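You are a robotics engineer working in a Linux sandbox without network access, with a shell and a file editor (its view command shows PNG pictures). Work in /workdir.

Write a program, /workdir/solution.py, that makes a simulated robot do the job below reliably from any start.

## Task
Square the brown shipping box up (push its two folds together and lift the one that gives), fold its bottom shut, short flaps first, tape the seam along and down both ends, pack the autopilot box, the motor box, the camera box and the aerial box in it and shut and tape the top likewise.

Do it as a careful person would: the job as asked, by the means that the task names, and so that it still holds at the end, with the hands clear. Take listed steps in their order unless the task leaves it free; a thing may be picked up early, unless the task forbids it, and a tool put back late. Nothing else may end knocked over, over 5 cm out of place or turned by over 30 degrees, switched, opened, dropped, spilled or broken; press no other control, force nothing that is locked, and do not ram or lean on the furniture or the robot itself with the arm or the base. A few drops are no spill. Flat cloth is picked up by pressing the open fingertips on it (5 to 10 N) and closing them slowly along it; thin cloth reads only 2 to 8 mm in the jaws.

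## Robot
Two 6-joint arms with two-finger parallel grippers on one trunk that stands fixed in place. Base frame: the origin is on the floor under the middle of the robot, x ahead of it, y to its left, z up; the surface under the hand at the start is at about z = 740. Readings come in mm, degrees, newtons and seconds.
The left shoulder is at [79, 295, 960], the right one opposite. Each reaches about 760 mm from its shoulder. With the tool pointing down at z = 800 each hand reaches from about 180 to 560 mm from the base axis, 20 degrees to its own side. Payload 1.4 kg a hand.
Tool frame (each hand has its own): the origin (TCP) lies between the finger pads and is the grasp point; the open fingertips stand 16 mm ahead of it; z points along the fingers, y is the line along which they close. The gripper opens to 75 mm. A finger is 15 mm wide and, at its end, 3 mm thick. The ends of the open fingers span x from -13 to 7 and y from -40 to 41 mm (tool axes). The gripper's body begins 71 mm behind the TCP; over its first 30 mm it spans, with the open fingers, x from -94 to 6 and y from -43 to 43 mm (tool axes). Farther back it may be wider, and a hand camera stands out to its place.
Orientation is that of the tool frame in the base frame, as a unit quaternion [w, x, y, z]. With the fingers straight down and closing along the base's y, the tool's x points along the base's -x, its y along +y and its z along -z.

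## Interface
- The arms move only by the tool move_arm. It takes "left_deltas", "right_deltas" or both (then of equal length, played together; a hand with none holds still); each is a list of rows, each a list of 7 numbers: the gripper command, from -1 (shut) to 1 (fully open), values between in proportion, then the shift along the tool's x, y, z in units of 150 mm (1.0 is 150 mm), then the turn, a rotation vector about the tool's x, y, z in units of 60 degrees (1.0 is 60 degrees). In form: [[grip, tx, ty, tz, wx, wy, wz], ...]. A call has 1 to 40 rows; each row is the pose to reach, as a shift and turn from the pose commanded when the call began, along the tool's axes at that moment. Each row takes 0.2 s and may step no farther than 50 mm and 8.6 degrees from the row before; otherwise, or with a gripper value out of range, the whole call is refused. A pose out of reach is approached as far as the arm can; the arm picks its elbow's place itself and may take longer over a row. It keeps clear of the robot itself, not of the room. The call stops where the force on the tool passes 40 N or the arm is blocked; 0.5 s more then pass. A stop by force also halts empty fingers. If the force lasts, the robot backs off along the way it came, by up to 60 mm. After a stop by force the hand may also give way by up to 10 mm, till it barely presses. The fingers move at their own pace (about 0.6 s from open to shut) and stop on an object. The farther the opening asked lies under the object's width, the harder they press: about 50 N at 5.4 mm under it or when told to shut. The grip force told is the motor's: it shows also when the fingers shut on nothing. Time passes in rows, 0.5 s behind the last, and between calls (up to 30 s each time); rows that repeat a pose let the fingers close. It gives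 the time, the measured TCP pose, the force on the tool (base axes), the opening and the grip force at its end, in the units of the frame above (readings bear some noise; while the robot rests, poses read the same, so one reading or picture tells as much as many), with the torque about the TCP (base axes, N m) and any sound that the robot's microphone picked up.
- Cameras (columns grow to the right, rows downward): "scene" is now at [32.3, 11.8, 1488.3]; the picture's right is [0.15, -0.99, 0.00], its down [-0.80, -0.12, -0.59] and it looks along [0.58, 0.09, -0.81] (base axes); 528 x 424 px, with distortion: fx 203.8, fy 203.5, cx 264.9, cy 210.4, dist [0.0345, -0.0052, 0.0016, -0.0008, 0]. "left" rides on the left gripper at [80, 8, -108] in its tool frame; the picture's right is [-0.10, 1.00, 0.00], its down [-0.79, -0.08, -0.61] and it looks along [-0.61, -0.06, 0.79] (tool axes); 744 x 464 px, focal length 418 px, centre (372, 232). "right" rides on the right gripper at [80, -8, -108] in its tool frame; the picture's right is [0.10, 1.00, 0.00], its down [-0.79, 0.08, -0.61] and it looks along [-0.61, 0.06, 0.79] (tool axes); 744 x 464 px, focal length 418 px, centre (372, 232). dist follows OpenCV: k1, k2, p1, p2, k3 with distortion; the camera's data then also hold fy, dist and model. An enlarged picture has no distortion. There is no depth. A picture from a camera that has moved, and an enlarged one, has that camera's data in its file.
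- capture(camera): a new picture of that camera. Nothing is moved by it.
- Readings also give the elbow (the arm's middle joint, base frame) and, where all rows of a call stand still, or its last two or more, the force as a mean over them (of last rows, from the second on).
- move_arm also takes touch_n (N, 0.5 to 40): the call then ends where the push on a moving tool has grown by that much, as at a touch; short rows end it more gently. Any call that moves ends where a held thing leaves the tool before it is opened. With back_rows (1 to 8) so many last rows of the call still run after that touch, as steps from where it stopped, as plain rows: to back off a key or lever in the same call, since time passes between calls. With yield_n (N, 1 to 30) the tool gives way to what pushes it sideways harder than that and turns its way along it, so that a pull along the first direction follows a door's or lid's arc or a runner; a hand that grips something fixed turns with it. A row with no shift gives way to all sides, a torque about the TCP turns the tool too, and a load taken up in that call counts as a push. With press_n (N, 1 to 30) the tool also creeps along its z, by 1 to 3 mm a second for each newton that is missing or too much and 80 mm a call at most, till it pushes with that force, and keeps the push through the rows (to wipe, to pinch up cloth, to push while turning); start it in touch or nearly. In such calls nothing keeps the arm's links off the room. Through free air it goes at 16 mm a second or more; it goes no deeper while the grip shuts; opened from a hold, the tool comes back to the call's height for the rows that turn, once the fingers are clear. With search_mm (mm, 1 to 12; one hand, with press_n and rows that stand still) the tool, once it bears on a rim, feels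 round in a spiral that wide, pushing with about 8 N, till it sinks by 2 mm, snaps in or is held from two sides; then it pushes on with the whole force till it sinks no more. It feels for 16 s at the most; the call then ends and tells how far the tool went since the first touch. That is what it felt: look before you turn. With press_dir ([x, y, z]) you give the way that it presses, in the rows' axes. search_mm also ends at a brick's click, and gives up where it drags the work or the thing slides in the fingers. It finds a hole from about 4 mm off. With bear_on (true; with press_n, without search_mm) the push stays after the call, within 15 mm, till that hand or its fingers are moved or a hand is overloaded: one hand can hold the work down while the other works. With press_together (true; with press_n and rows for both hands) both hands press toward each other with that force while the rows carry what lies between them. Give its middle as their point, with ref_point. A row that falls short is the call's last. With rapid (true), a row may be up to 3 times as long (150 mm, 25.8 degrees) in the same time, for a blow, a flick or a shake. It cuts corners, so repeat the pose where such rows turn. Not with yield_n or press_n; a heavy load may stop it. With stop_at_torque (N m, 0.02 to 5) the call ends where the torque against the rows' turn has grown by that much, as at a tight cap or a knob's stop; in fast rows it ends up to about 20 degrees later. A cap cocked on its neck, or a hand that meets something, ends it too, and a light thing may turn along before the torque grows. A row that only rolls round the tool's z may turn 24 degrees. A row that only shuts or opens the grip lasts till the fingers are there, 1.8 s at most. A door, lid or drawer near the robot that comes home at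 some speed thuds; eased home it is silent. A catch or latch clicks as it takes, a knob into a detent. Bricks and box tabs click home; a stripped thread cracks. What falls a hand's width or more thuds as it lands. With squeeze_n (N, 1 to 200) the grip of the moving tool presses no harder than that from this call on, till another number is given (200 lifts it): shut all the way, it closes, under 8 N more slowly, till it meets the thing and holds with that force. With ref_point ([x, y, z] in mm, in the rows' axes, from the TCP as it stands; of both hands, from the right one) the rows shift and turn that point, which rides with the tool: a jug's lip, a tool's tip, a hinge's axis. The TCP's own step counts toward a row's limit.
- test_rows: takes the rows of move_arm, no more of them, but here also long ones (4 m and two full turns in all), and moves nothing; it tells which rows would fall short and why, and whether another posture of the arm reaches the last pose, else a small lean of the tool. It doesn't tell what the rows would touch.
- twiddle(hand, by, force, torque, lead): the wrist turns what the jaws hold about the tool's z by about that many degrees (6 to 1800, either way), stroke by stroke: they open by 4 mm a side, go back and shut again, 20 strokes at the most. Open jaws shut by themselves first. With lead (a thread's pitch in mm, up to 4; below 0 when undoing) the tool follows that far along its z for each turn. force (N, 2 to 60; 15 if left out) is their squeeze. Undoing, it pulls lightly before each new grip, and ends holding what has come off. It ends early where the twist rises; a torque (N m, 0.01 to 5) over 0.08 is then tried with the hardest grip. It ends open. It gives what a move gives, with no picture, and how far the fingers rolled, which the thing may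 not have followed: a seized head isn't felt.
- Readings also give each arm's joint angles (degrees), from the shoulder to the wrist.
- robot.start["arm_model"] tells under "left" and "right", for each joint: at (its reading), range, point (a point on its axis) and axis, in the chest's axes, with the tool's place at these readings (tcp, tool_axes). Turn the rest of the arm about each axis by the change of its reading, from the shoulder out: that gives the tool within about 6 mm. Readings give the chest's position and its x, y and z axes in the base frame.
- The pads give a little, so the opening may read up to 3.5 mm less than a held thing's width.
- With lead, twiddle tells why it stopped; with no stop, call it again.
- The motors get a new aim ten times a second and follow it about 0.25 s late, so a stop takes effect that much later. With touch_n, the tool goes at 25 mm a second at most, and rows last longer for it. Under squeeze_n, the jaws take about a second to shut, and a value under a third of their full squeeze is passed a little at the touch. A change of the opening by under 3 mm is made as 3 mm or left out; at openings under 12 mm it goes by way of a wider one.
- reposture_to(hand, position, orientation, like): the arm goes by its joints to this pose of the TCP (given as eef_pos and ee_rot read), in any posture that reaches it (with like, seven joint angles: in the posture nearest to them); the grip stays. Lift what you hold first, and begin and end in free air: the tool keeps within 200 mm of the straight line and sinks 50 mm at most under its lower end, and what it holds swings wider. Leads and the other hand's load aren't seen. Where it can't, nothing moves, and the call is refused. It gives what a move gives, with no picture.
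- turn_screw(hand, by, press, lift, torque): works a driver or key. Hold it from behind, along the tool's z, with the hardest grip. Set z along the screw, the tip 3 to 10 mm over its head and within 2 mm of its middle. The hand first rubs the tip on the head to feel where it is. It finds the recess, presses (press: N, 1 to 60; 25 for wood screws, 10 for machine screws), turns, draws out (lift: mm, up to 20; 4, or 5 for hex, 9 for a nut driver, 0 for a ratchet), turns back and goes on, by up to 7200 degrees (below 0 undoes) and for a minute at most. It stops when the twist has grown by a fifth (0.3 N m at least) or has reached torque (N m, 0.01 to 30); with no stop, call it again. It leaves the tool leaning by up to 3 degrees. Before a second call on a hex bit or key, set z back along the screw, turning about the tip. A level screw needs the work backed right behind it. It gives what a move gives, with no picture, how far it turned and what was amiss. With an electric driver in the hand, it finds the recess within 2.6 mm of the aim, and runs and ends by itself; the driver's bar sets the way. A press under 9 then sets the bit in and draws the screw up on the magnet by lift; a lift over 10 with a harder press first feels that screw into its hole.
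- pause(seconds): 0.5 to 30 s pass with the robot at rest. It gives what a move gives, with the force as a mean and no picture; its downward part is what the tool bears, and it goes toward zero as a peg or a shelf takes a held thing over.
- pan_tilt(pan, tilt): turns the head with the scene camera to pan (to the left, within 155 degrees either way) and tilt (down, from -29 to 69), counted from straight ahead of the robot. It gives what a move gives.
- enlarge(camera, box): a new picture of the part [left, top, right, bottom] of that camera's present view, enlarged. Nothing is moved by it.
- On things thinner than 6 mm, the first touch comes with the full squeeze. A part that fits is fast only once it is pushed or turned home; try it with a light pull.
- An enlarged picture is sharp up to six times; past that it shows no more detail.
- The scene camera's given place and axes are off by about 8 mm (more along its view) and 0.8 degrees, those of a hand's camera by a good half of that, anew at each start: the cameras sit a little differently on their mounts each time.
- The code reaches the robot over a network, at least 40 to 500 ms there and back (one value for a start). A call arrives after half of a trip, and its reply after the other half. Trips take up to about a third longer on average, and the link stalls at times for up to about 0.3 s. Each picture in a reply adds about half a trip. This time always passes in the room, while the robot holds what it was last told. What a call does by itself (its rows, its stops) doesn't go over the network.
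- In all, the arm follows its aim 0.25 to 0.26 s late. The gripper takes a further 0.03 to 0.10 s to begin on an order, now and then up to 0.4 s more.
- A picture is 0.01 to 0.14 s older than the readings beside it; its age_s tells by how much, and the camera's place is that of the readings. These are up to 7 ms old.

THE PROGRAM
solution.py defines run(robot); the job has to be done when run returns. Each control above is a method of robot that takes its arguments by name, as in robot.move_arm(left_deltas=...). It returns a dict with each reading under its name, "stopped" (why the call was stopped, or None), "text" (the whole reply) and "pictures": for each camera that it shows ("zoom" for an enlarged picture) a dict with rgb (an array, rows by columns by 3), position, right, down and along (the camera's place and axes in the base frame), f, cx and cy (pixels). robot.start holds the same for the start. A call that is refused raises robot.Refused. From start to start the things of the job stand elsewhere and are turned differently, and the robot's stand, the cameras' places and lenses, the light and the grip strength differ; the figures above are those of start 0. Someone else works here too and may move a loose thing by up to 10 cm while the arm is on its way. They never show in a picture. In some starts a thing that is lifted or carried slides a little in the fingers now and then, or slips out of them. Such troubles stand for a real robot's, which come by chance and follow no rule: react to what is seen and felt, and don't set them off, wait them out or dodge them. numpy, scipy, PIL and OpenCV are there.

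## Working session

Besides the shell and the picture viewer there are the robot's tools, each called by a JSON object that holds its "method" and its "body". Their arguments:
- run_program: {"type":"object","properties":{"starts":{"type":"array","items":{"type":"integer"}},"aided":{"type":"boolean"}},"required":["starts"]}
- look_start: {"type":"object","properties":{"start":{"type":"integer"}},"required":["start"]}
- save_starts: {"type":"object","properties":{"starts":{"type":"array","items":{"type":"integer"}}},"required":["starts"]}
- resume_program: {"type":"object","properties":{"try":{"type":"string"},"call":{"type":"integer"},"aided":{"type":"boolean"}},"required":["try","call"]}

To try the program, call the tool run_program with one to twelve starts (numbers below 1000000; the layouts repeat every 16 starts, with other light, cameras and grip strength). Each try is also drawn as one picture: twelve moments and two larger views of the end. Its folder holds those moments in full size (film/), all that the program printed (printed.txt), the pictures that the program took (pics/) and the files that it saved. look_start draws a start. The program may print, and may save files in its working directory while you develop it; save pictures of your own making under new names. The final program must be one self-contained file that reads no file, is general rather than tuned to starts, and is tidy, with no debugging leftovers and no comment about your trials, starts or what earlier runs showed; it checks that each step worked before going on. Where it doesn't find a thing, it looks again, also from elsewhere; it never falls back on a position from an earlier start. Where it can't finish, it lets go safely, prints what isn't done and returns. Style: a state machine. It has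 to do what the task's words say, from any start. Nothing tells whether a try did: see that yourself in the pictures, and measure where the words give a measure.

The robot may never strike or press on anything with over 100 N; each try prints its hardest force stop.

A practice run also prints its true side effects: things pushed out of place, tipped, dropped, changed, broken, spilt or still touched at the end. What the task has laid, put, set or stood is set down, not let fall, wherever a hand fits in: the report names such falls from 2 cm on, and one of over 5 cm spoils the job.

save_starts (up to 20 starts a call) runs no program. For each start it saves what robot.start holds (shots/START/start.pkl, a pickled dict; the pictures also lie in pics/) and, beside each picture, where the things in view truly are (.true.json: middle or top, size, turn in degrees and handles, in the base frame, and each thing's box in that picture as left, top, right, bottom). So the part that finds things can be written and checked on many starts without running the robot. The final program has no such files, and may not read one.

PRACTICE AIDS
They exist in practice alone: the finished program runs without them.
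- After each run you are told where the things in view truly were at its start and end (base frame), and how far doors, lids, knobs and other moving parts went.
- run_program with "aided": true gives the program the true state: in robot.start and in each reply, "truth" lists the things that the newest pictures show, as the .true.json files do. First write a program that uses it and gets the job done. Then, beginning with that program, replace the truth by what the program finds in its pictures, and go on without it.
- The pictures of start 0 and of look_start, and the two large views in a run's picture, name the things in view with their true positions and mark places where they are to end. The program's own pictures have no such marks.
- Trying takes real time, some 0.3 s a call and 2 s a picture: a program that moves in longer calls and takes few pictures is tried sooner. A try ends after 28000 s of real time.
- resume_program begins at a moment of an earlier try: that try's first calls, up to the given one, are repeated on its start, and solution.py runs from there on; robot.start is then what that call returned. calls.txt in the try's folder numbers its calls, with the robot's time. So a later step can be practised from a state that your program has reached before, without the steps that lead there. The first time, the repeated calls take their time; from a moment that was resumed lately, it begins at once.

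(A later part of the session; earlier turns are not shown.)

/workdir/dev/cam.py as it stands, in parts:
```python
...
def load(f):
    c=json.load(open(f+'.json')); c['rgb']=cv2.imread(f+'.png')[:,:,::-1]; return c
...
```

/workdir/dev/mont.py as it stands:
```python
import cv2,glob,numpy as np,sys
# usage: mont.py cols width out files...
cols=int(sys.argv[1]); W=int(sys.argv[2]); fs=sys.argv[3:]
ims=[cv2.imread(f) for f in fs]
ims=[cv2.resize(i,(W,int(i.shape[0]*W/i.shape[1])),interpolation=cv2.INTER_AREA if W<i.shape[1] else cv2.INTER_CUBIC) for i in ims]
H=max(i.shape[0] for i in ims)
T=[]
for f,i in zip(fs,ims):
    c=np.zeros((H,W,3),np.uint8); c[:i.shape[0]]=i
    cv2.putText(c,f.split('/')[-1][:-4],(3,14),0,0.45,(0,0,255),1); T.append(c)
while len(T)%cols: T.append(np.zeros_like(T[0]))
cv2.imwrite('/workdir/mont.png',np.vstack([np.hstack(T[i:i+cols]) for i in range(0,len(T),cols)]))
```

View /workdir/mont.png

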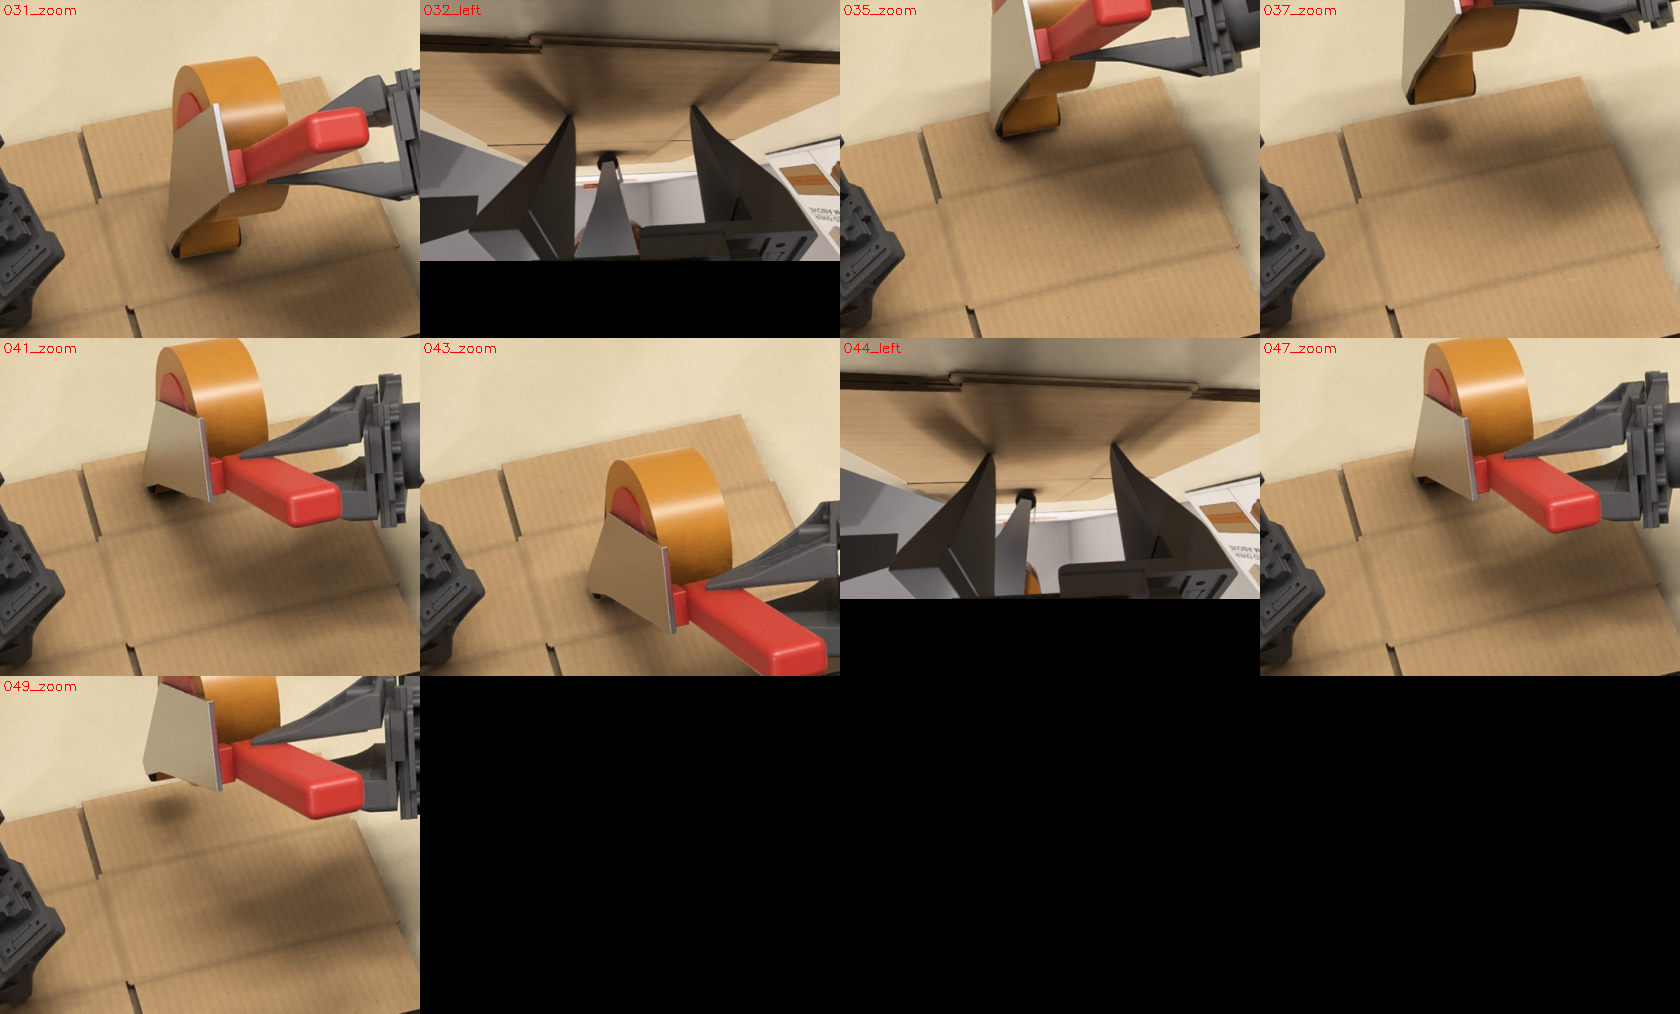

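```bash
cd /workdir; ls; ls dev
```

```text
__pycache__
dev
mont.png
pics
runs
shots
solution.py
start0
base.py
cam.py
dbg.py
e1.py
e2.py
e3.py
e4.py
e5.py
e6.py
e7.py
e8.py
fake.py
k1.py
k2.py
k3.py
k4.py
kin0.py
kp.py
last.sh
lg.sh
mk.sh
mont.py
rig.py
t1.py
```

```bash
cd /workdir; cat dev/base.py dev/rig.py dev/dbg.py dev/mk.sh dev/fake.py dev/last.sh dev/lg.sh
```

```text
import numpy as np
import cv2
from scipy.spatial.transform import Rotation as Rot

SIDE = {'left': 1.0, 'right': -1.0}
LIMITS = np.array([[-148, 173], [-88, 118], [2, 175], [-88, 88], [2, 178], [-118, 118]], float)
UP = np.array([0.0, 0.0, 1.0])


def unit(v):
    v = np.asarray(v, float)
    return v / np.linalg.norm(v)


def turn(axis, deg):
    return Rot.from_rotvec(unit(axis) * np.radians(deg)).as_matrix()


def rz(deg):
    return turn(UP, deg)


def ry(deg):
    return turn((0, 1, 0), deg)


def rx(deg):
    return turn((1, 0, 0), deg)


def frame(z, x):
    z = unit(z)
    x = unit(np.asarray(x, float) - z * np.dot(x, z))
    return np.column_stack([x, np.cross(z, x), z])


def quat_to_mat(q):
    return Rot.from_quat([q[1], q[2], q[3], q[0]]).as_matrix()


def mat_to_quat(m):
    x, y, z, w = Rot.from_matrix(m).as_quat()
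    return [float(w), float(x), float(y), float(z)]


TOOL0 = np.array([[0, 0, 1.0], [0, 1, 0], [-1, 0, 0]])


def fk(hand, q):
    s = SIDE[hand]
    R = rz(-s * q[0])
    sh = np.array([60, 300 * s, 960.0]) + R @ [20, 0, 0]
    R = R @ ry(q[1])
    el = sh + R @ [0, 0, 264]
    R = R @ ry(q[2] - 90)
    w4 = el + R @ [245, 0, 60]
    R = R @ ry(q[3])
    w5 = w4 + R @ [74, 0, 0]
    R = R @ rz(s * (q[4] - 90)) @ rx(-s * q[5]) @ TOOL0
    return w5 + R @ [44, 0, 166.3], R, (sh, el, w4, w5)


def ik(hand, p, R):
    s = SIDE[hand]
    w = np.asarray(p, float) - R @ [44, 0, 166.3] - [60, 300 * s, 960]
    phi = np.degrees(np.arctan2(w[1], w[0]))
    L = rz(-phi) @ R @ TOOL0.T
    psi = np.degrees(np.arcsin(np.clip(L[1, 0], -1, 1)))
    th = np.degrees(np.arctan2(-L[2, 0], L[0, 0]))
    if th < -120:
        th += 360
    M = rz(-psi) @ ry(-th) @ L
    roll = np.degrees(np.arctan2(M[2, 1], M[1, 1]))
    r = np.hypot(w[0], w[1]) - 20 - 74 * np.cos(np.radians(th))
    z = w[2] + 74 * np.sin(np.radians(th))
    a, b, d = 264.0, np.hypot(245, 60), np.hypot(r, z)
    over = max(0.0, d - (a + b - 0.01))
    d = min(max(d, 15.0), a + b - 0.01)
    bend = 180 - np.degrees(np.arccos((a * a + b * b - d * d) / (2 * a * b)))
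    q2 = np.degrees(np.arctan2(r, z)) - np.degrees(np.arccos((a * a + d * d - b * b) / (2 * a * d)))
    q3 = bend + np.degrees(np.arctan2(60, 245))
    q = np.array([-s * phi, q2, q3, th - q2 - q3 + 90, 90 + s * psi, -s * roll])
    margin = min(np.min(np.minimum(q - LIMITS[:, 0], LIMITS[:, 1] - q)), bend - 10 - over)
    return q, margin


def jacobian(hand, q):
    p, R, _ = fk(hand, q)
    J = np.zeros((6, 6))
    for j in range(6):
        p1, R1, _ = fk(hand, q + 0.01 * np.eye(6)[j])
        J[:3, j] = (p1 - p) / 1000 / np.radians(0.01)
        J[3:, j] = Rot.from_matrix(R1 @ R.T).as_rotvec() / np.radians(0.01)
    return J


STIFFNESS = np.array([80, 80, 80, 10, 10, 10.0])
TIP = np.array([0, 0, 16.0])


def loaded(hand, p, R, *loads):
    """The pose to command so that the tool rests at (p, R) while pushing with each (force, point of the tool)."""
    q = ik(hand, p, R)[0]
    wrench = sum((np.r_[f, np.cross(R @ at / 1000, f)] for f, at in loads), np.zeros(6))
    return fk(hand, q + np.degrees(jacobian(hand, q).T @ wrench / STIFFNESS))[:2]


def near_stand(hand, p, R):
    """Whether the camera or the wrist would come too near the plate that carries the arms."""
    wrist = fk(hand, ik(hand, p, R)[0])[2][2:]
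    parts = [(p + R @ [80, 8 * SIDE[hand], -108], 32), (wrist[0], 42), (wrist[1], 42)]
    return any(np.hypot(max(c[0] - 165, 0), max(c[2] - 835, 0)) < r for c, r in parts)


def way(hand, start, end, swing):
    """The pose at each fraction of a leg: on a straight line, or with the joints turning evenly."""
    (p0, R0), (p1, R1) = start[:2], end[:2]
    if swing:
        q0, q1 = ik(hand, p0, R0)[0], ik(hand, p1, R1)[0]
        return lambda s: fk(hand, q0 + (q1 - q0) * s)[:2]
    w = Rot.from_matrix(R0.T @ R1).as_rotvec()
    return lambda s: (p0 + (np.asarray(p1, float) - p0) * s, R0 @ Rot.from_rotvec(w * s).as_matrix())


def rows_needed(poses, step):
    marks = [poses(s) for s in np.linspace(0, 1, 9)]
    pace = max(max(np.linalg.norm(b[0] - a[0]) / step, np.degrees(Rot.from_matrix(a[1].T @ b[1]).magnitude()) / 7.8)
               for a, b in zip(marks, marks[1:]))
    return int(np.ceil(8 * pace))




class Hand:
    def __init__(self, name):
        self.name = name
        self.grip = 1.0

    def read(self, reply):
        n = self.name
        self.q = np.delete(np.array(reply[n + '_joint angles'], float), 2)
        self.pos = np.array(reply[n + '_eef_pos'], float)
        self.rot = quat_to_mat(reply[n + '_ee_rot'])
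        self.force = np.array(reply[n + '_contact_force'], float)
        self.torque = np.array(reply[n + '_torque'], float)
        self.width = float(reply[n + '_grip_width'])

    def sync(self):
        self.p, self.R = self.pos.copy(), self.rot.copy()


class Rig:
    def __init__(self, robot):
        self.robot = robot
        self.L, self.R = Hand('left'), Hand('right')
        self.hands = (self.L, self.R)
        self.note(robot.start)
        for h in self.hands:
            h.sync()
            h.grip = h.width / 37.5 - 1 if h.width < 70 else 1.0

    def note(self, reply):
        self.reply = reply
        for h in self.hands:
            h.read(reply)
        return reply

    def jump(self, h, p, R):
        self.note(self.robot.reposture_to(hand=h.name, position=[float(v) for v in p], orientation=mat_to_quat(R)))
        h.p, h.R = np.array(p, float), R.copy()

    def go(self, *legs, step=40.0, **options):
        """Each leg maps hands to (position, rotation, grip); None keeps a value. 'rows' gives its least length."""
        used = [h for h in self.hands if any(h in leg for leg in legs)]
        now = {h: (h.p, h.R, h.grip) for h in used}
        rows = {h: [] for h in used}
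        for leg in legs:
            to = {h: tuple(a if b is None else b for a, b in zip(now[h], tuple(leg.get(h, ())) + (None,) * 3)) for h in used}
            ways = {h: way(h.name, now[h], to[h], leg.get('swing', False)) for h in used}
            n = max([leg.get('rows', 1)] + [rows_needed(w, leg.get('step', step)) for w in ways.values()])
            for h in used:
                rows[h] += [ways[h](k / n) + (to[h][2],) for k in range(1, n + 1)]
                now[h] = rows[h][-1]
        for h in used:
            for p, R, _ in rows[h]:
                if ik(h.name, p, R)[1] < -1 or near_stand(h.name, p, R):
                    raise RuntimeError('REACH %s %s %s' % (h.name, np.round(p), np.round(ik(h.name, p, R)[0])))
        for i in range(0, len(rows[used[0]]), 40):
            args = {}
            for h in used:
                args[h.name + '_deltas'] = [[float(g), *(h.R.T @ (p - h.p) / 150).tolist(), *(np.degrees(Rot.from_matrix(h.R.T @ R).as_rotvec()) / 60).tolist()]
                                            for p, R, g in rows[h][i:i + 40]]
            reply = self.note(self.robot.move_arm(**args, **options))
            for h in used:
                h.p, h.R, h.grip = rows[h][i:i + 40][-1]
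            if reply['stopped']:
                for h in used:
                    h.sync()
                return reply['stopped']
        return None


import json
np.set_printoptions(precision=1, suppress=True, linewidth=170)
_LOG = open('log.txt', 'w')
_JS = open('log.jsonl', 'w')


def log(*a):
    print(*a, file=_LOG, flush=True)


def show(rig, tag='', hands='LR'):
    s = '%s t=%.1f' % (tag, rig.reply['clock'])
    for k, h in zip('LR', rig.hands):
        qc = ik(h.name, h.p, h.R)[0]
        print(json.dumps(dict(tag=tag, h=h.name, q=h.q.tolist(), qc=qc.tolist(), F=h.force.tolist(), T=h.torque.tolist())), file=_JS, flush=True)
        if k in hands:
            s += ' | %s %s e%s dq%s F%s w%.0f' % (k, np.round(h.pos), np.round(h.pos - h.p), np.round(h.q - qc), np.round(h.force), h.width)
    if rig.reply['stopped']:
        s += ' STOP ' + str(rig.reply['stopped'])[:400]
    log(s.replace('. ', ' ').replace('.]', ']').replace('  ', ' '))


def truth(reply, full=False):
    T = {t['name'].replace('brown shipping box', 'B').replace(' flap', '').replace(' bottom', '_b').replace(' top', '_t'): t for t in reply.get('truth', [])}
    s = '   '
    for n, t in sorted(T.items()):
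        if 'now' in t:
            if abs(t['now']) > 0.5:
                s += '%s=%.1f ' % (n[2:], t['now'])
        elif n == 'B' or (n == 'B inside' and 'B' not in T) or full:
            s += '%s%s y%s t%s; ' % (n, t.get('centre', t.get('top')), t.get('yaw'), t.get('tilt'))
    log(s)
    return T


def look_pose(target, frm, hand='left'):
    a = unit(np.array(target,float)-frm); r = unit(np.cross(a, UP)); d = np.cross(a, r); k = SIDE[hand]
    C = np.column_stack([unit([-.1*k,1,0]), unit([-.79,-.08*k,-.61]), unit([-.61,-.06*k,.79])])
    u,_,vt = np.linalg.svd(C); C = u@vt
    best = None
    for roll in range(-90,91,10):
        R = turn(a,roll)@np.column_stack([-r,-d,a])@C.T; p = np.array(frm,float)-R@[80,8*k,-108]
        m = min(ik(hand,p,R)[1],15)-abs(roll)*.05-1000*((p+R@TIP)[2]<770)
        if best is None or m>best[0]: best=(m,p,R)
    if best[0]<0: print('LOOK', best[0], ik(hand,*best[1:])[0])
    return best[1:]


def zoom(robot, cam, P, half, pic=None):
    c = (pic or robot.capture(camera=cam))['pictures'][cam]
    d = np.array(P,float)-c['position']; z = d@c['along']
    u, v, r = c['cx']+c['f']*(d@c['right'])/z, c['cy']+c['f']*(d@c['down'])/z, c['f']*half/z
    H, W = c['rgb'].shape[:2]; rv = r*H/W
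    u = np.clip(u, r, W-r); v = np.clip(v, rv, H-rv)
    return robot.enlarge(camera=cam, box=[int(max(0,u-r)), int(max(0,v-rv)), int(min(W,u+r)), int(min(H,v+rv))])


import pickle, base64, zlib
_ST = open('state.txt', 'w')


class Counted:
    """Counts the calls and notes the commanded state before each, for resume_program."""
    def __init__(self, robot):
        self._r, self.n, self.rig, self.extra = robot, (RESUME or {}).get('call', 0), None, None
        self.start, self.Refused = robot.start, robot.Refused

    def dump(self):
        if self.rig:
            d = dict(call=self.n, hands=[(h.p.tolist(), h.R.tolist(), h.grip) for h in self.rig.hands], extra=self.extra)
            print(self.n, base64.b64encode(zlib.compress(pickle.dumps(d))).decode(), file=_ST, flush=True)

    def __getattr__(self, name):
        def call(**k):
            self.dump()
            out = getattr(self._r, name)(**k)
            self.n += 1
            return out
        return call


def begin(robot):
    robot = Counted(robot)
    rig = robot.rig = Rig(robot)
    if RESUME:
        for h, (p, R, g) in zip(rig.hands, RESUME['hands']):
            h.p, h.R, h.grip = np.array(p), np.array(R), g
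    return robot, rig
#!/bin/bash
# mk.sh FILE [TRY CALL]
cd /workdir
if [ -n "$2" ]; then b=$(grep "^$3 " runs/$2/state.txt | tail -1 | cut -d' ' -f2); [ -z "$b" ] && echo NO STATE
  echo "import pickle,base64,zlib; RESUME=pickle.loads(zlib.decompress(base64.b64decode('$b'))); RESUME['call']=$3" > /tmp/res.py
else echo "RESUME=None" > /tmp/res.py; fi
cat dev/base.py dev/rig.py /tmp/res.py dev/dbg.py $1 > solution.py; python3 -m py_compile solution.py
"""dry run: a robot that goes exactly where it is told (reach check only)"""
import sys, pickle, os, numpy as np
sys.path.insert(0,'/workdir'); os.chdir('/tmp')
import solution as S
from scipy.spatial.transform import Rotation as Rot
class Fake:
    class Refused(Exception): pass
    def __init__(s,n=3):
        s.start=pickle.load(open(f'/workdir/shots/{n}/start.pkl','rb')); s.r=dict(s.start); s.r['stopped']=None; s.r['text']=''
        import json
        s.r['truth']=s.start['truth']=json.load(open(f'/workdir/shots/{n}/pics/000_scene.true.json'))['things']
    def put(s,h,p,R):
        s.r[h+'_eef_pos']=list(p); s.r[h+'_ee_rot']=S.mat_to_quat(R); s.r[h+'_joint angles']=list(np.insert(S.ik(h,p,R)[0],2,0))
    def move_arm(s,**k):
        for h in ('left','right'):
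            if h+'_deltas' in k:
                d=k[h+'_deltas'][-1]; R=S.quat_to_mat(s.r[h+'_ee_rot']); p=np.array(s.r[h+'_eef_pos'])
                s.put(h,p+R@np.array(d[1:4])*150,R@Rot.from_rotvec(np.radians(np.array(d[4:])*60)).as_matrix())
        return dict(s.r)
    def reposture_to(s,hand,position,orientation,**k):
        q,m=S.ik(hand,np.array(position),S.quat_to_mat(orientation))
        if m<0: raise RuntimeError('JUMP %s %s'%(hand,q))
        s.put(hand,position,S.quat_to_mat(orientation)); return dict(s.r)
    def __getattr__(s,n): return lambda **k: dict(s.r)
if __name__=='__main__':
    f=Fake(int(sys.argv[1]) if len(sys.argv)>1 else 3)
    if S.RESUME:
        for h,(p,R,g) in zip(('left','right'),S.RESUME['hands']): f.put(h,np.array(p),np.array(R))
        f.start=dict(f.r)
    try: S.run(f); print('dry ok')
    except RuntimeError as e:
        import traceback; print([(x.lineno,x.line[:60]) for x in traceback.extract_tb(e.__traceback__)][1:-1], e)
#!/bin/bash
# montage of the last run's pictures: last.sh cols width [from] [to] [filter]
cd /workdir; d=$(ls -d runs/* | sort | tail -1)
python3 dev/mont.py $1 $2 $(ls $d/pics/*.png | grep -v '/000_' | grep "${5:-png}" | sed -n "${3:-1},${4:-100}p")
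#!/bin/bash
cd /workdir; d=$(ls -d runs/* | sort | tail -1); cat $d/log.txt
```

```bash
cd /workdir; cat dev/e4.py; echo ------; cat dev/e7.py; echo ------; cat dev/e8.py; echo -----; cat dev/e2.py
```

```text
def run(robot):
    rig = Rig(robot); L, R = rig.hands
    robot.pan_tilt(pan=-15, tilt=58)
    def pic(tag):
        show(rig,tag); return truth(robot.enlarge(camera='scene', box=[145, 110, 385, 300]))
    T = truth(robot.start)
    B = rz(T['B']['yaw']); A = np.array(T['B']['centre'][:2]+[740.]) - B@[110,0,0]
    v=-4; tl=33; tr=-3; hr=2
    D = B@frame([0,0,-1],[0,-1,0])
    RL = B@ry(-tl)@B.T@D; RR = B@ry(tr)@B.T@D
    dz = {L:0, R:0}
    def l(p, F=(0,0,0), RL=RL): return loaded('left', A+B@p-RL@TIP+UP*dz[L], RL, (B@np.array(F,float),TIP)) + (-1,)
    def r(p, F=(0,0,0), RR=RR): return loaded('right', A+B@p-RR@TIP+UP*dz[R], RR, (B@np.array(F,float),TIP)) + (-1,)
    def two(u,z,f,fu=0): return {L:l([30+u,u*.4,z],[fu,0,-f]), R:r([290+u,u*.4,z],[fu,0,-f],D)}
    rig.go(two(0,50,0),{**two(0,5,0),'step':15},{**two(0,5,5),'rows':2},{**two(70,5,5,2),'step':15},{**two(70,5,0),'rows':2},two(70,60,0))
    T = pic('dragged')
    B = rz(T['B']['yaw']); A = np.array(T['B']['centre'][:2]+[740.]) - B@[110,0,0]
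    rig.go({L: l([-10,v,50]), R: r([388,v,50])}, {L: l([-10,v,15]), R: r([388,v,15])}, {L: l([-10,v,-3],[0,0,-6]), R: r([388,v,-3],[0,0,-5]), 'step':8})
    for h in (L,R): dz[h] = np.clip((h.pos+h.rot@TIP)[2]-740,-8,8)
    a = (B.T@(L.pos+L.rot@TIP-A))[0]
    def leg(f, h):
        return {L: l([a,v,0],[.7*f,0,-6-0.3*f]), R: r([a+376,v,h], [-f,0,0]), 'step':12}
    rig.go({R: r([388,v,hr+4])}, {R: r([a+376,v,hr+2], [-2,0,0]), 'step':8}, leg(4,hr+1), leg(8,hr))
    rig.go(leg(12,hr+14), leg(20,hr+14), leg(26,hr+14), {**leg(26,hr+16),'rows':3}); pic('open')
    def arc(th, f, left=True):
        w = np.array([np.cos(np.radians(th)),0,np.sin(np.radians(th))]); n = np.array([-w[2],0,w[0]]); b=np.array([a+223,v,0])
        if th<=90: tip = b+150*w+[4,0,-np.interp(th,[10,90],[4,18])]; F=np.array([-f,0,0])
        else: tip = b+130*w-4*n; F=f*n
        d = {R: r(tip,F,B@ry(np.interp(th,[30,100],[-3,10]))@B.T@D), 'step':15}
        if left: d[L]=l([a,v,0],[.7*f,0,-min(6,f)-0.3*f])
        return d
    rig.go(arc(20,12),arc(35,8),arc(55,5),arc(75,3),arc(90,2)); pic('90')
    rig.go(arc(75,0),arc(60,0),arc(40,0),arc(25,0),{L:l([a-15,v,120])}); T=pic('rest')
    RP = rz(-25)@ry(-33)@frame([0,0,-1],[0,1,0])
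    a = (B.T@(np.array(T['B']['centre'])-A))[0]-113; v0=(B.T@(np.array(T['B']['centre'])-A))[1]
    rig.go({L:l([a+20,v0-150,110],RL=RP),'swing':1},{L:l([a+90,v0-145,50],RL=RP)},{L:l([a+100,v0-112,15],RL=RP),'step':20},{L:l([a+100,v0-112,2],[0,0,-10],RP),'step':10}); pic('pin')
    for mx,hold in ((100,1),(100,25),(120,1),(140,1),(160,1)):
        rig.go(*[arc(th,2,False) for th in range(40,mx+1,20)],{R:(),'rows':hold}); pic('over')
        rig.go(*[arc(th,0,False) for th in range(mx-20,19,-20)]); pic('rest')
------

DOWN = frame([0,0,-1],[-1,0,0])
def run(robot):
    robot, rig = begin(robot); L, R = rig.hands
    def pic(tag):
        show(rig,tag); T=truth(robot.enlarge(camera='scene', box=[160, 110, 360, 270])); return T
    def hold(h,x,y,phi,rel,g,up=0,back=0):
        G=ry(phi); z=740+127*np.sin(np.radians(phi))+77*np.cos(np.radians(phi))+up
        Rr=G@ry(rel-90)@DOWN
        return np.array([x,y,z])+G@[-102,SIDE[h.name]*111,2]-back*Rr[:,2],Rr,g
    def both(*a,**k): return {h:hold(h,*a,**k) for h in (L,R)}
    x,y=455,-103
    def enter(h,gx,yaw,inn=25,up=0):
        s=SIDE[h.name]; Rr=rz(-s*yaw)@ry(-60)@DOWN
        return np.array([x+gx,y+s*(111-inn),740+72+up])-Rr@[0,-s*28,16],Rr,.5
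    def two(*a,**k): return {h:enter(h,*a,**k) for h in (L,R)}
    rig.go({**two(-140,40,-45,15)},two(-140,40,22)); pic('near')
    rig.go({**two(-110,25,25),'step':15},{**both(x,y,0,30,.5),'step':15}); pic('in')
    rig.go({**both(x,y,0,30,-1),'rows':4}); pic('shut')
    rig.go(both(450,-90,15,30,-1,up=3),both(435,-70,30,30,-1,up=3),both(420,-50,45,30,-1,up=3)); pic('45')
    for h in (L,R):
        rig.go({h:hold(h,420,-50,45,30,-.6,up=3),'rows':3},{h:hold(h,420,-50,45,-15,-.6,up=3)},{h:hold(h,420,-50,45,-15,-1,up=3),'rows':3}); pic('regrasp')
    rig.go(both(410,-40,60,-15,-1,up=15),both(400,-30,75,-15,-1,up=15),both(400,-30,90,-15,-1,up=15)); pic('90')
    rig.go({**both(400,-30,90,-15,-1,up=-3),'step':8}); pic('down')
    rig.go({**both(400,-30,90,-15,-.2,up=-3),'rows':3},both(400,-30,90,-15,-.2,back=55)); pic('free')
    robot.dump()
------

DOWN = frame([0,0,-1],[-1,0,0])
def run(robot):
    robot, rig = begin(robot); L, R = rig.hands
    def pic(tag):
        show(rig,tag); T=truth(robot.enlarge(camera='scene', box=[150, 90, 370, 266])); return T
    c=np.array([443.5,-41,913.]); B=rz(6)
    def short(h,th,r=48,off=3,f=0,lean=None):
        s=SIDE[h.name]; t=np.radians(th); w=np.array([0,-s*np.sin(t),np.cos(t)]); n=np.array([0,-s*np.cos(t),-np.sin(t)])
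        lean=lean or np.interp(th,[0,90,135],[50,33,25])
        Rr=B@ry(-15)@rx(-s*lean)@frame([0,0,-1],[0,s,0])
        return loaded(h.name,c+B@([10,s*110,0]+w*r-n*off)-Rr@TIP,Rr,(B@n*f,TIP))+(-1,)
    def both(*a,**k): return {h:short(h,*a,**k) for h in (L,R)}
    rig.go({h:(h.p+[-20,SIDE[h.name]*60,20],h.R,-1) for h in (L,R)},{**both(0,60,50),'swing':1},both(0,48,15)); pic('near')
    for mx,hold in ((90,1),(115,1),(135,1),(135,20)):
        rig.go(*[{**both(th,f=2),'step':20} for th in list(range(0 if mx==90 else 45,mx-5,22))+[mx]],{L:(),R:(),'rows':hold}); pic('fold%d'%mx)
        rig.go(both(90,lean=33),both(50),both(20,off=10)); pic('rest')
    robot.dump()
-----

ROLLER=np.array([142,-51,0.])
def run(robot):
    robot, rig = begin(robot); L, R = rig.hands
    t = 25; pt = np.array([-45,-17,0.])
    Rt = frame([np.sin(np.radians(t)),0,-np.cos(np.radians(t))],[-1,0,0])
    def raw(P,psi,al,ro=0):
        G=rz(psi)@rx(ro)@ry(al)@rx(90)
        return np.array(P,float)+G@(pt-ROLLER), G@Rt
    R.p, R.R = raw([600,-420,850],-30,30); R.grip=-1
    com = Rt.T@(np.array([10,0,0])-pt); rol = Rt.T@(ROLLER-pt)
    def tool(P,psi,al,F=(0,0,0),ro=0):
        return loaded('right',*raw(P,psi,al,ro),(UP*5.5,com),(np.array(F,float),rol))
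    psi=0; u=rz(psi)@[1,0,0]; P0=np.array([535,-200,763.])
    RL = rz(-80)@ry(-40)@frame([0,0,-1],[-1,0,0])
    rig.go({L:(np.array([430,30,830.]),RL,1)})
    rig.go({L:loaded('left',np.array([430,-30,748.])-RL@TIP,RL),'step':15},{L:loaded('left',np.array([430,-30,748.])-RL@TIP,RL,(-UP*10,TIP)),'rows':3})
    robot.pan_tilt(pan=-15,tilt=60)
    ps = robot.capture(camera='scene')
    def pics(tag):
        show(rig,tag,'R'); log('   roller', R.pos+R.rot@rol, R.rot@Rt.T@[0,0,1]*57, {k:v for k,v in rig.reply.items() if 'sound' in k})
        zoom(robot,'scene',P0-u*60,170,ps)
    for al,f in ((60,6),(40,4)):
        rig.go({R:tool(P0+UP*50,psi,al),'step':25,'swing':1})
        rig.go({R:tool(P0,psi,al),'step':10},{R:tool(P0,psi,al,(0,0,-f)),'rows':3},{R:(),'rows':6}); pics('press%d'%al)
        rig.go({R:tool(P0-[100,0,0],psi,al,-UP*f-u*2),'step':8}); pics('drag'); log(rig.reply['text'][-600:]); robot.capture(camera='left')
        rig.go({R:tool(P0,psi,al,-UP*f+u*2),'step':8}); pics('push')
        rig.go({R:tool(P0+UP*50,psi,al),'step':25}); pics('up')
    log(list(rig.reply))
```

View /workdir/start0/pics/000_scene.png

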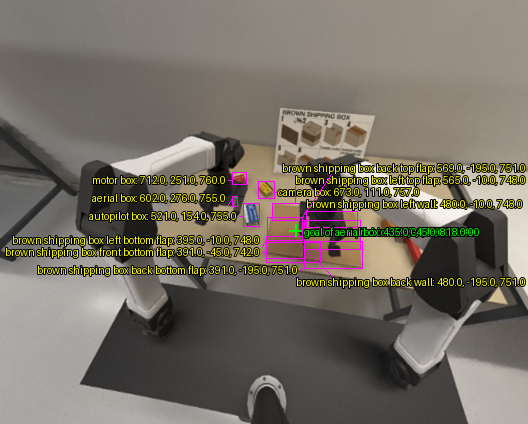

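```bash
cd /workdir; cat runs/036_start3/log.txt | cut -c1-330; ls runs/002_start0/pics runs/003_start*/pics 2>/dev/null | head -40; python3 - <<'E'
import json
T=json.load(open('/workdir/shots/3/pics/000_scene.true.json'))
for t in T['things']: print(t)
E
```

```text
near t=131.0 | L [437 96 978] e[1 0 7] dq[-0 -1 -0 -0 -0 0] F[2 1 2] w0 | R [ 467 -179 965] e[ 2 -2 -6] dq[-0 1 -0 0 0 -0] F[ 5 -2 1] w0
   B[367.0, -46.0, 866.0] y-83.0 t90; back wall=93.4 left wall=86.6 left_b=-1.5 right wall=86.6 right_b=-1.4 
fold90 t=133.8 | L [451 68 931] e[14 33 13] dq[-3 -2 -1 3 5 -1] F[-2 10 6] w0 | R [ 469 -132 941] e[ 18 -18 21] dq[-2 -2 -1 -0 3 -1] F[-4 -6 6] w0
   B[369.0, -55.0, 866.0] y-81.0 t90; back wall=95.4 back_b=-4.6 back_t=2.9 left wall=84.6 left_b=22.1 right wall=84.6 right_b=59.0 
rest t=135.5 | L [438 73 970] e[-0 -1 -2] dq[ 0 1 -1 1 1 0] F[ 4 -2 0] w0 | R [ 462 -154 970] e[-1 0 -2] dq[ 0 -0 1 -1 1 1] F[3 1 1] w0
   B[359.0, -61.0, 866.0] y-81.0 t90; back wall=94.3 back_b=-1.5 back_t=0.9 left wall=85.7 left_b=7.9 right wall=85.7 right_b=28.9 
fold115 t=138.0 | L [447 54 925] e[11 12 27] dq[-1 -3 -1 1 2 -0] F[-3 7 8] w0 | R [ 465 -123 919] e[13 -2 19] dq[-0 -1 -1 -0 1 -1] F[ 0 -2 3] w0
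   B[369.0, -83.0, 866.0] y-78.0 t90; back wall=91.4 back_b=-1.5 back_t=2.9 left wall=88.6 left_b=21.8 right wall=88.6 right_b=95.3 
rest t=139.8 | L [440 74 972] e[ 2 -0 -1] dq[ 0 0 -0 0 1 0] F[ 2 -1 0] w0 | R [ 462 -154 969] e[-0 0 -3] dq[ 0 0 -0 -0 0 1] F[-4 0 -2] w0
   B[371.0, -116.0, 866.0] y-75.0 t90; back wall=92.1 back_b=-1.5 left wall=87.9 left_b=8.1 right wall=87.9 right_b=43.6 
fold135 t=142.3 | L [438 48 894] e[ 3 -3 8] dq[-0 -1 -0 -1 -1 -0] F[0 0 1] w0 | R [ 458 -128 896] e[4 3 8] dq[ 0 -0 -1 0 -1 -0] F[-1 0 2] w0
   B[378.0, -132.0, 866.0] y-75.0 t90; back wall=92.2 back_b=-1.5 back_t=1.5 left wall=87.8 left_b=8.8 right wall=87.8 right_b=47.3 
rest t=144.2 | L [440 72 971] e[ 1 -2 -1] dq[ 1 1 -1 0 1 0] F[ 4 -1 0] w0 | R [ 462 -155 969] e[-0 -1 -4] dq[-0 0 0 -0 0 0] F[ 2 -0 -0] w0
   B[377.0, -134.0, 866.0] y-75.0 t90; back wall=93.0 back_b=-1.5 left wall=87.0 left_b=8.8 right wall=87.0 right_b=47.3 
fold135 t=150.5 | L [435 51 890] e[ 0 -0 4] dq[-0 -1 -0 0 -0 -0] F[-2 1 0] w0 | R [ 454 -131 893] e[-0 0 5] dq[-0 -1 0 0 -0 -0] F[ 0 -1 0] w0
   B[377.0, -134.0, 866.0] y-75.0 t90; back wall=93.0 back_b=-1.5 back_t=1.4 left wall=87.0 left_b=8.8 right wall=87.0 right_b=47.3 
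rest t=152.4 | L [439 74 970] e[ 0 0 -2] dq[ 0 1 -0 0 0 0] F[ 2 -1 -1] w0 | R [ 462 -154 966] e[-0 0 -6] dq[ 0 0 1 -1 1 1] F[-3 0 -1] w0
   B[377.0, -134.0, 866.0] y-75.0 t90; back wall=93.1 back_b=-1.4 left wall=86.9 left_b=8.8 right wall=86.9 right_b=47.3 
runs/003_start10/pics:
000_left.json
000_left.png
000_right.json
000_right.png
000_scene.json
000_scene.png
004_scene.json
004_scene.png
005_zoom.json
005_zoom.png
006_zoom.json
006_zoom.png
007_zoom.json
007_zoom.png
008_zoom.json
008_zoom.png
009_zoom.json
009_zoom.png
{'name': 'brown shipping box', 'centre': [433.0, -64.0, 742.0], 'size': [220.0, 101.0, 4.0], 'yaw': -90.0, 'tilt': 0, 'foot_top_z': [740.0, 743.0]}
{'name': 'autopilot box', 'centre': [334.0, 151.0, 755.0], 'size': [95.0, 54.0, 30.0], 'yaw': 113.0, 'tilt': 0, 'foot_top_z': [740.0, 770.0], 'box': [208, 220, 236, 244]}
{'name': 'brown shipping box inside', 'top': [389.0, -64.0, 818.0], 'size': [208.0, 138.0], 'yaw': -90.0}
{'name': 'motor box', 'centre': [576.0, 230.0, 760.0], 'size': [55.0, 50.0, 40.0], 'yaw': 79.0, 'tilt': 0, 'foot_top_z': [740.0, 780.0], 'box': [199, 175, 216, 191]}
{'name': 'camera box', 'centre': [478.0, 144.0, 757.0], 'size': [65.0, 45.0, 35.0], 'yaw': 5.0, 'tilt': 0, 'foot_top_z': [740.0, 775.0], 'box': [220, 191, 232, 210]}
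{'name': 'aerial box', 'centre': [615.0, 132.0, 755.0], 'size': [85.0, 36.0, 30.0], 'yaw': -86.0, 'tilt': 0, 'foot_top_z': [740.0, 770.0], 'box': [220, 170, 240, 182]}
{'name': 'brown shipping box front bottom flap', 'centre': [344.0, -64.0, 742.0], 'handles': [[315.0, -29.0, 742.0]], 'moves': 'turns', 'axis': [0.0, 1.0, 0.0], 'pivot': [383.0, -64.0, 742.0], 'now': 0.0, 'shut_open': [90.0, 0.0], 'box': [250, 220, 303, 239]}
{'name': 'brown shipping box left bottom flap', 'centre': [348.0, -29.0, 748.0], 'handles': [[319.0, -53.0, 749.0]], 'moves': 'turns', 'axis': [0.0, -1.0, 0.03], 'pivot': [386.0, -29.0, 748.0], 'now': 0.0, 'shut_open': [90.0, 0.0], 'box': [250, 218, 285, 237]}
{'name': 'brown shipping box back bottom flap', 'centre': [344.0, -214.0, 751.0], 'handles': [[315.0, -250.0, 751.0]], 'moves': 'turns', 'axis': [0.0, -1.0, 0.0], 'pivot': [383.0, -214.0, 751.0], 'now': 0.0, 'shut_open': [90.0, 0.0], 'box': [285, 217, 341, 236]}
{'name': 'brown shipping box left wall', 'centre': [433.0, -29.0, 748.0], 'moves': 'turns', 'axis': [-1.0, 0.0, 0.0], 'pivot': [433.0, -104.0, 749.0], 'now': 2.0, 'shut_open': [90.0, 0.0], 'box': [248, 199, 285, 220]}
{'name': 'brown shipping box back wall', 'centre': [433.0, -214.0, 751.0], 'moves': 'turns', 'axis': [-1.0, 0.0, 0.0], 'pivot': [433.0, -324.0, 749.0], 'now': 178.0, 'shut_open': [90.0, 0.0], 'box': [283, 196, 338, 219]}
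{'name': 'brown shipping box left top flap', 'centre': [518.0, -29.0, 748.0], 'handles': [[548.0, -29.0, 748.0]], 'moves': 'turns', 'axis': [0.0, 1.0, -0.03], 'pivot': [480.0, -29.0, 748.0], 'now': 0.0, 'shut_open': [90.0, 0.0], 'box': [249, 185, 282, 201]}
{'name': 'brown shipping box front top flap', 'centre': [522.0, -64.0, 742.0], 'handles': [[552.0, -64.0, 742.0]], 'moves': 'turns', 'axis': [0.0, -1.0, 0.0], 'pivot': [484.0, -64.0, 742.0], 'now': 0.0, 'shut_open': [90.0, 0.0]}
{'name': 'brown shipping box back top flap', 'centre': [522.0, -214.0, 751.0], 'handles': [[552.0, -214.0, 751.0]], 'moves': 'turns', 'axis': [0.0, 1.0, 0.0], 'pivot': [484.0, -214.0, 751.0], 'now': 0.0, 'shut_open': [90.0, 0.0], 'box': [316, 182, 331, 196]}
```

```bash
cd /workdir; python3 dev/mont.py 3 520 runs/003_start10/pics/00[5-9]_zoom.png; ls runs | head -40 | tr '\n' ' '
```

```text
002_start10 003_start10 004_start10 005_start3 006_start3 007_start3 008_start3 009_start3 010_start3 011_start3 012_start3 013_start5 014_start5 015_start5 016_start3 017_start3 018_start3 019_start3 020_start3 021_start5 022_start3 023_start3 024_start3 025_start3 026_start1 027_start10 028_start0 028_start3 028_start8 029_start3 030_start3 031_start3 032_start3 033_start3 034_start3 035_start3 036_start3 037_start3 
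```

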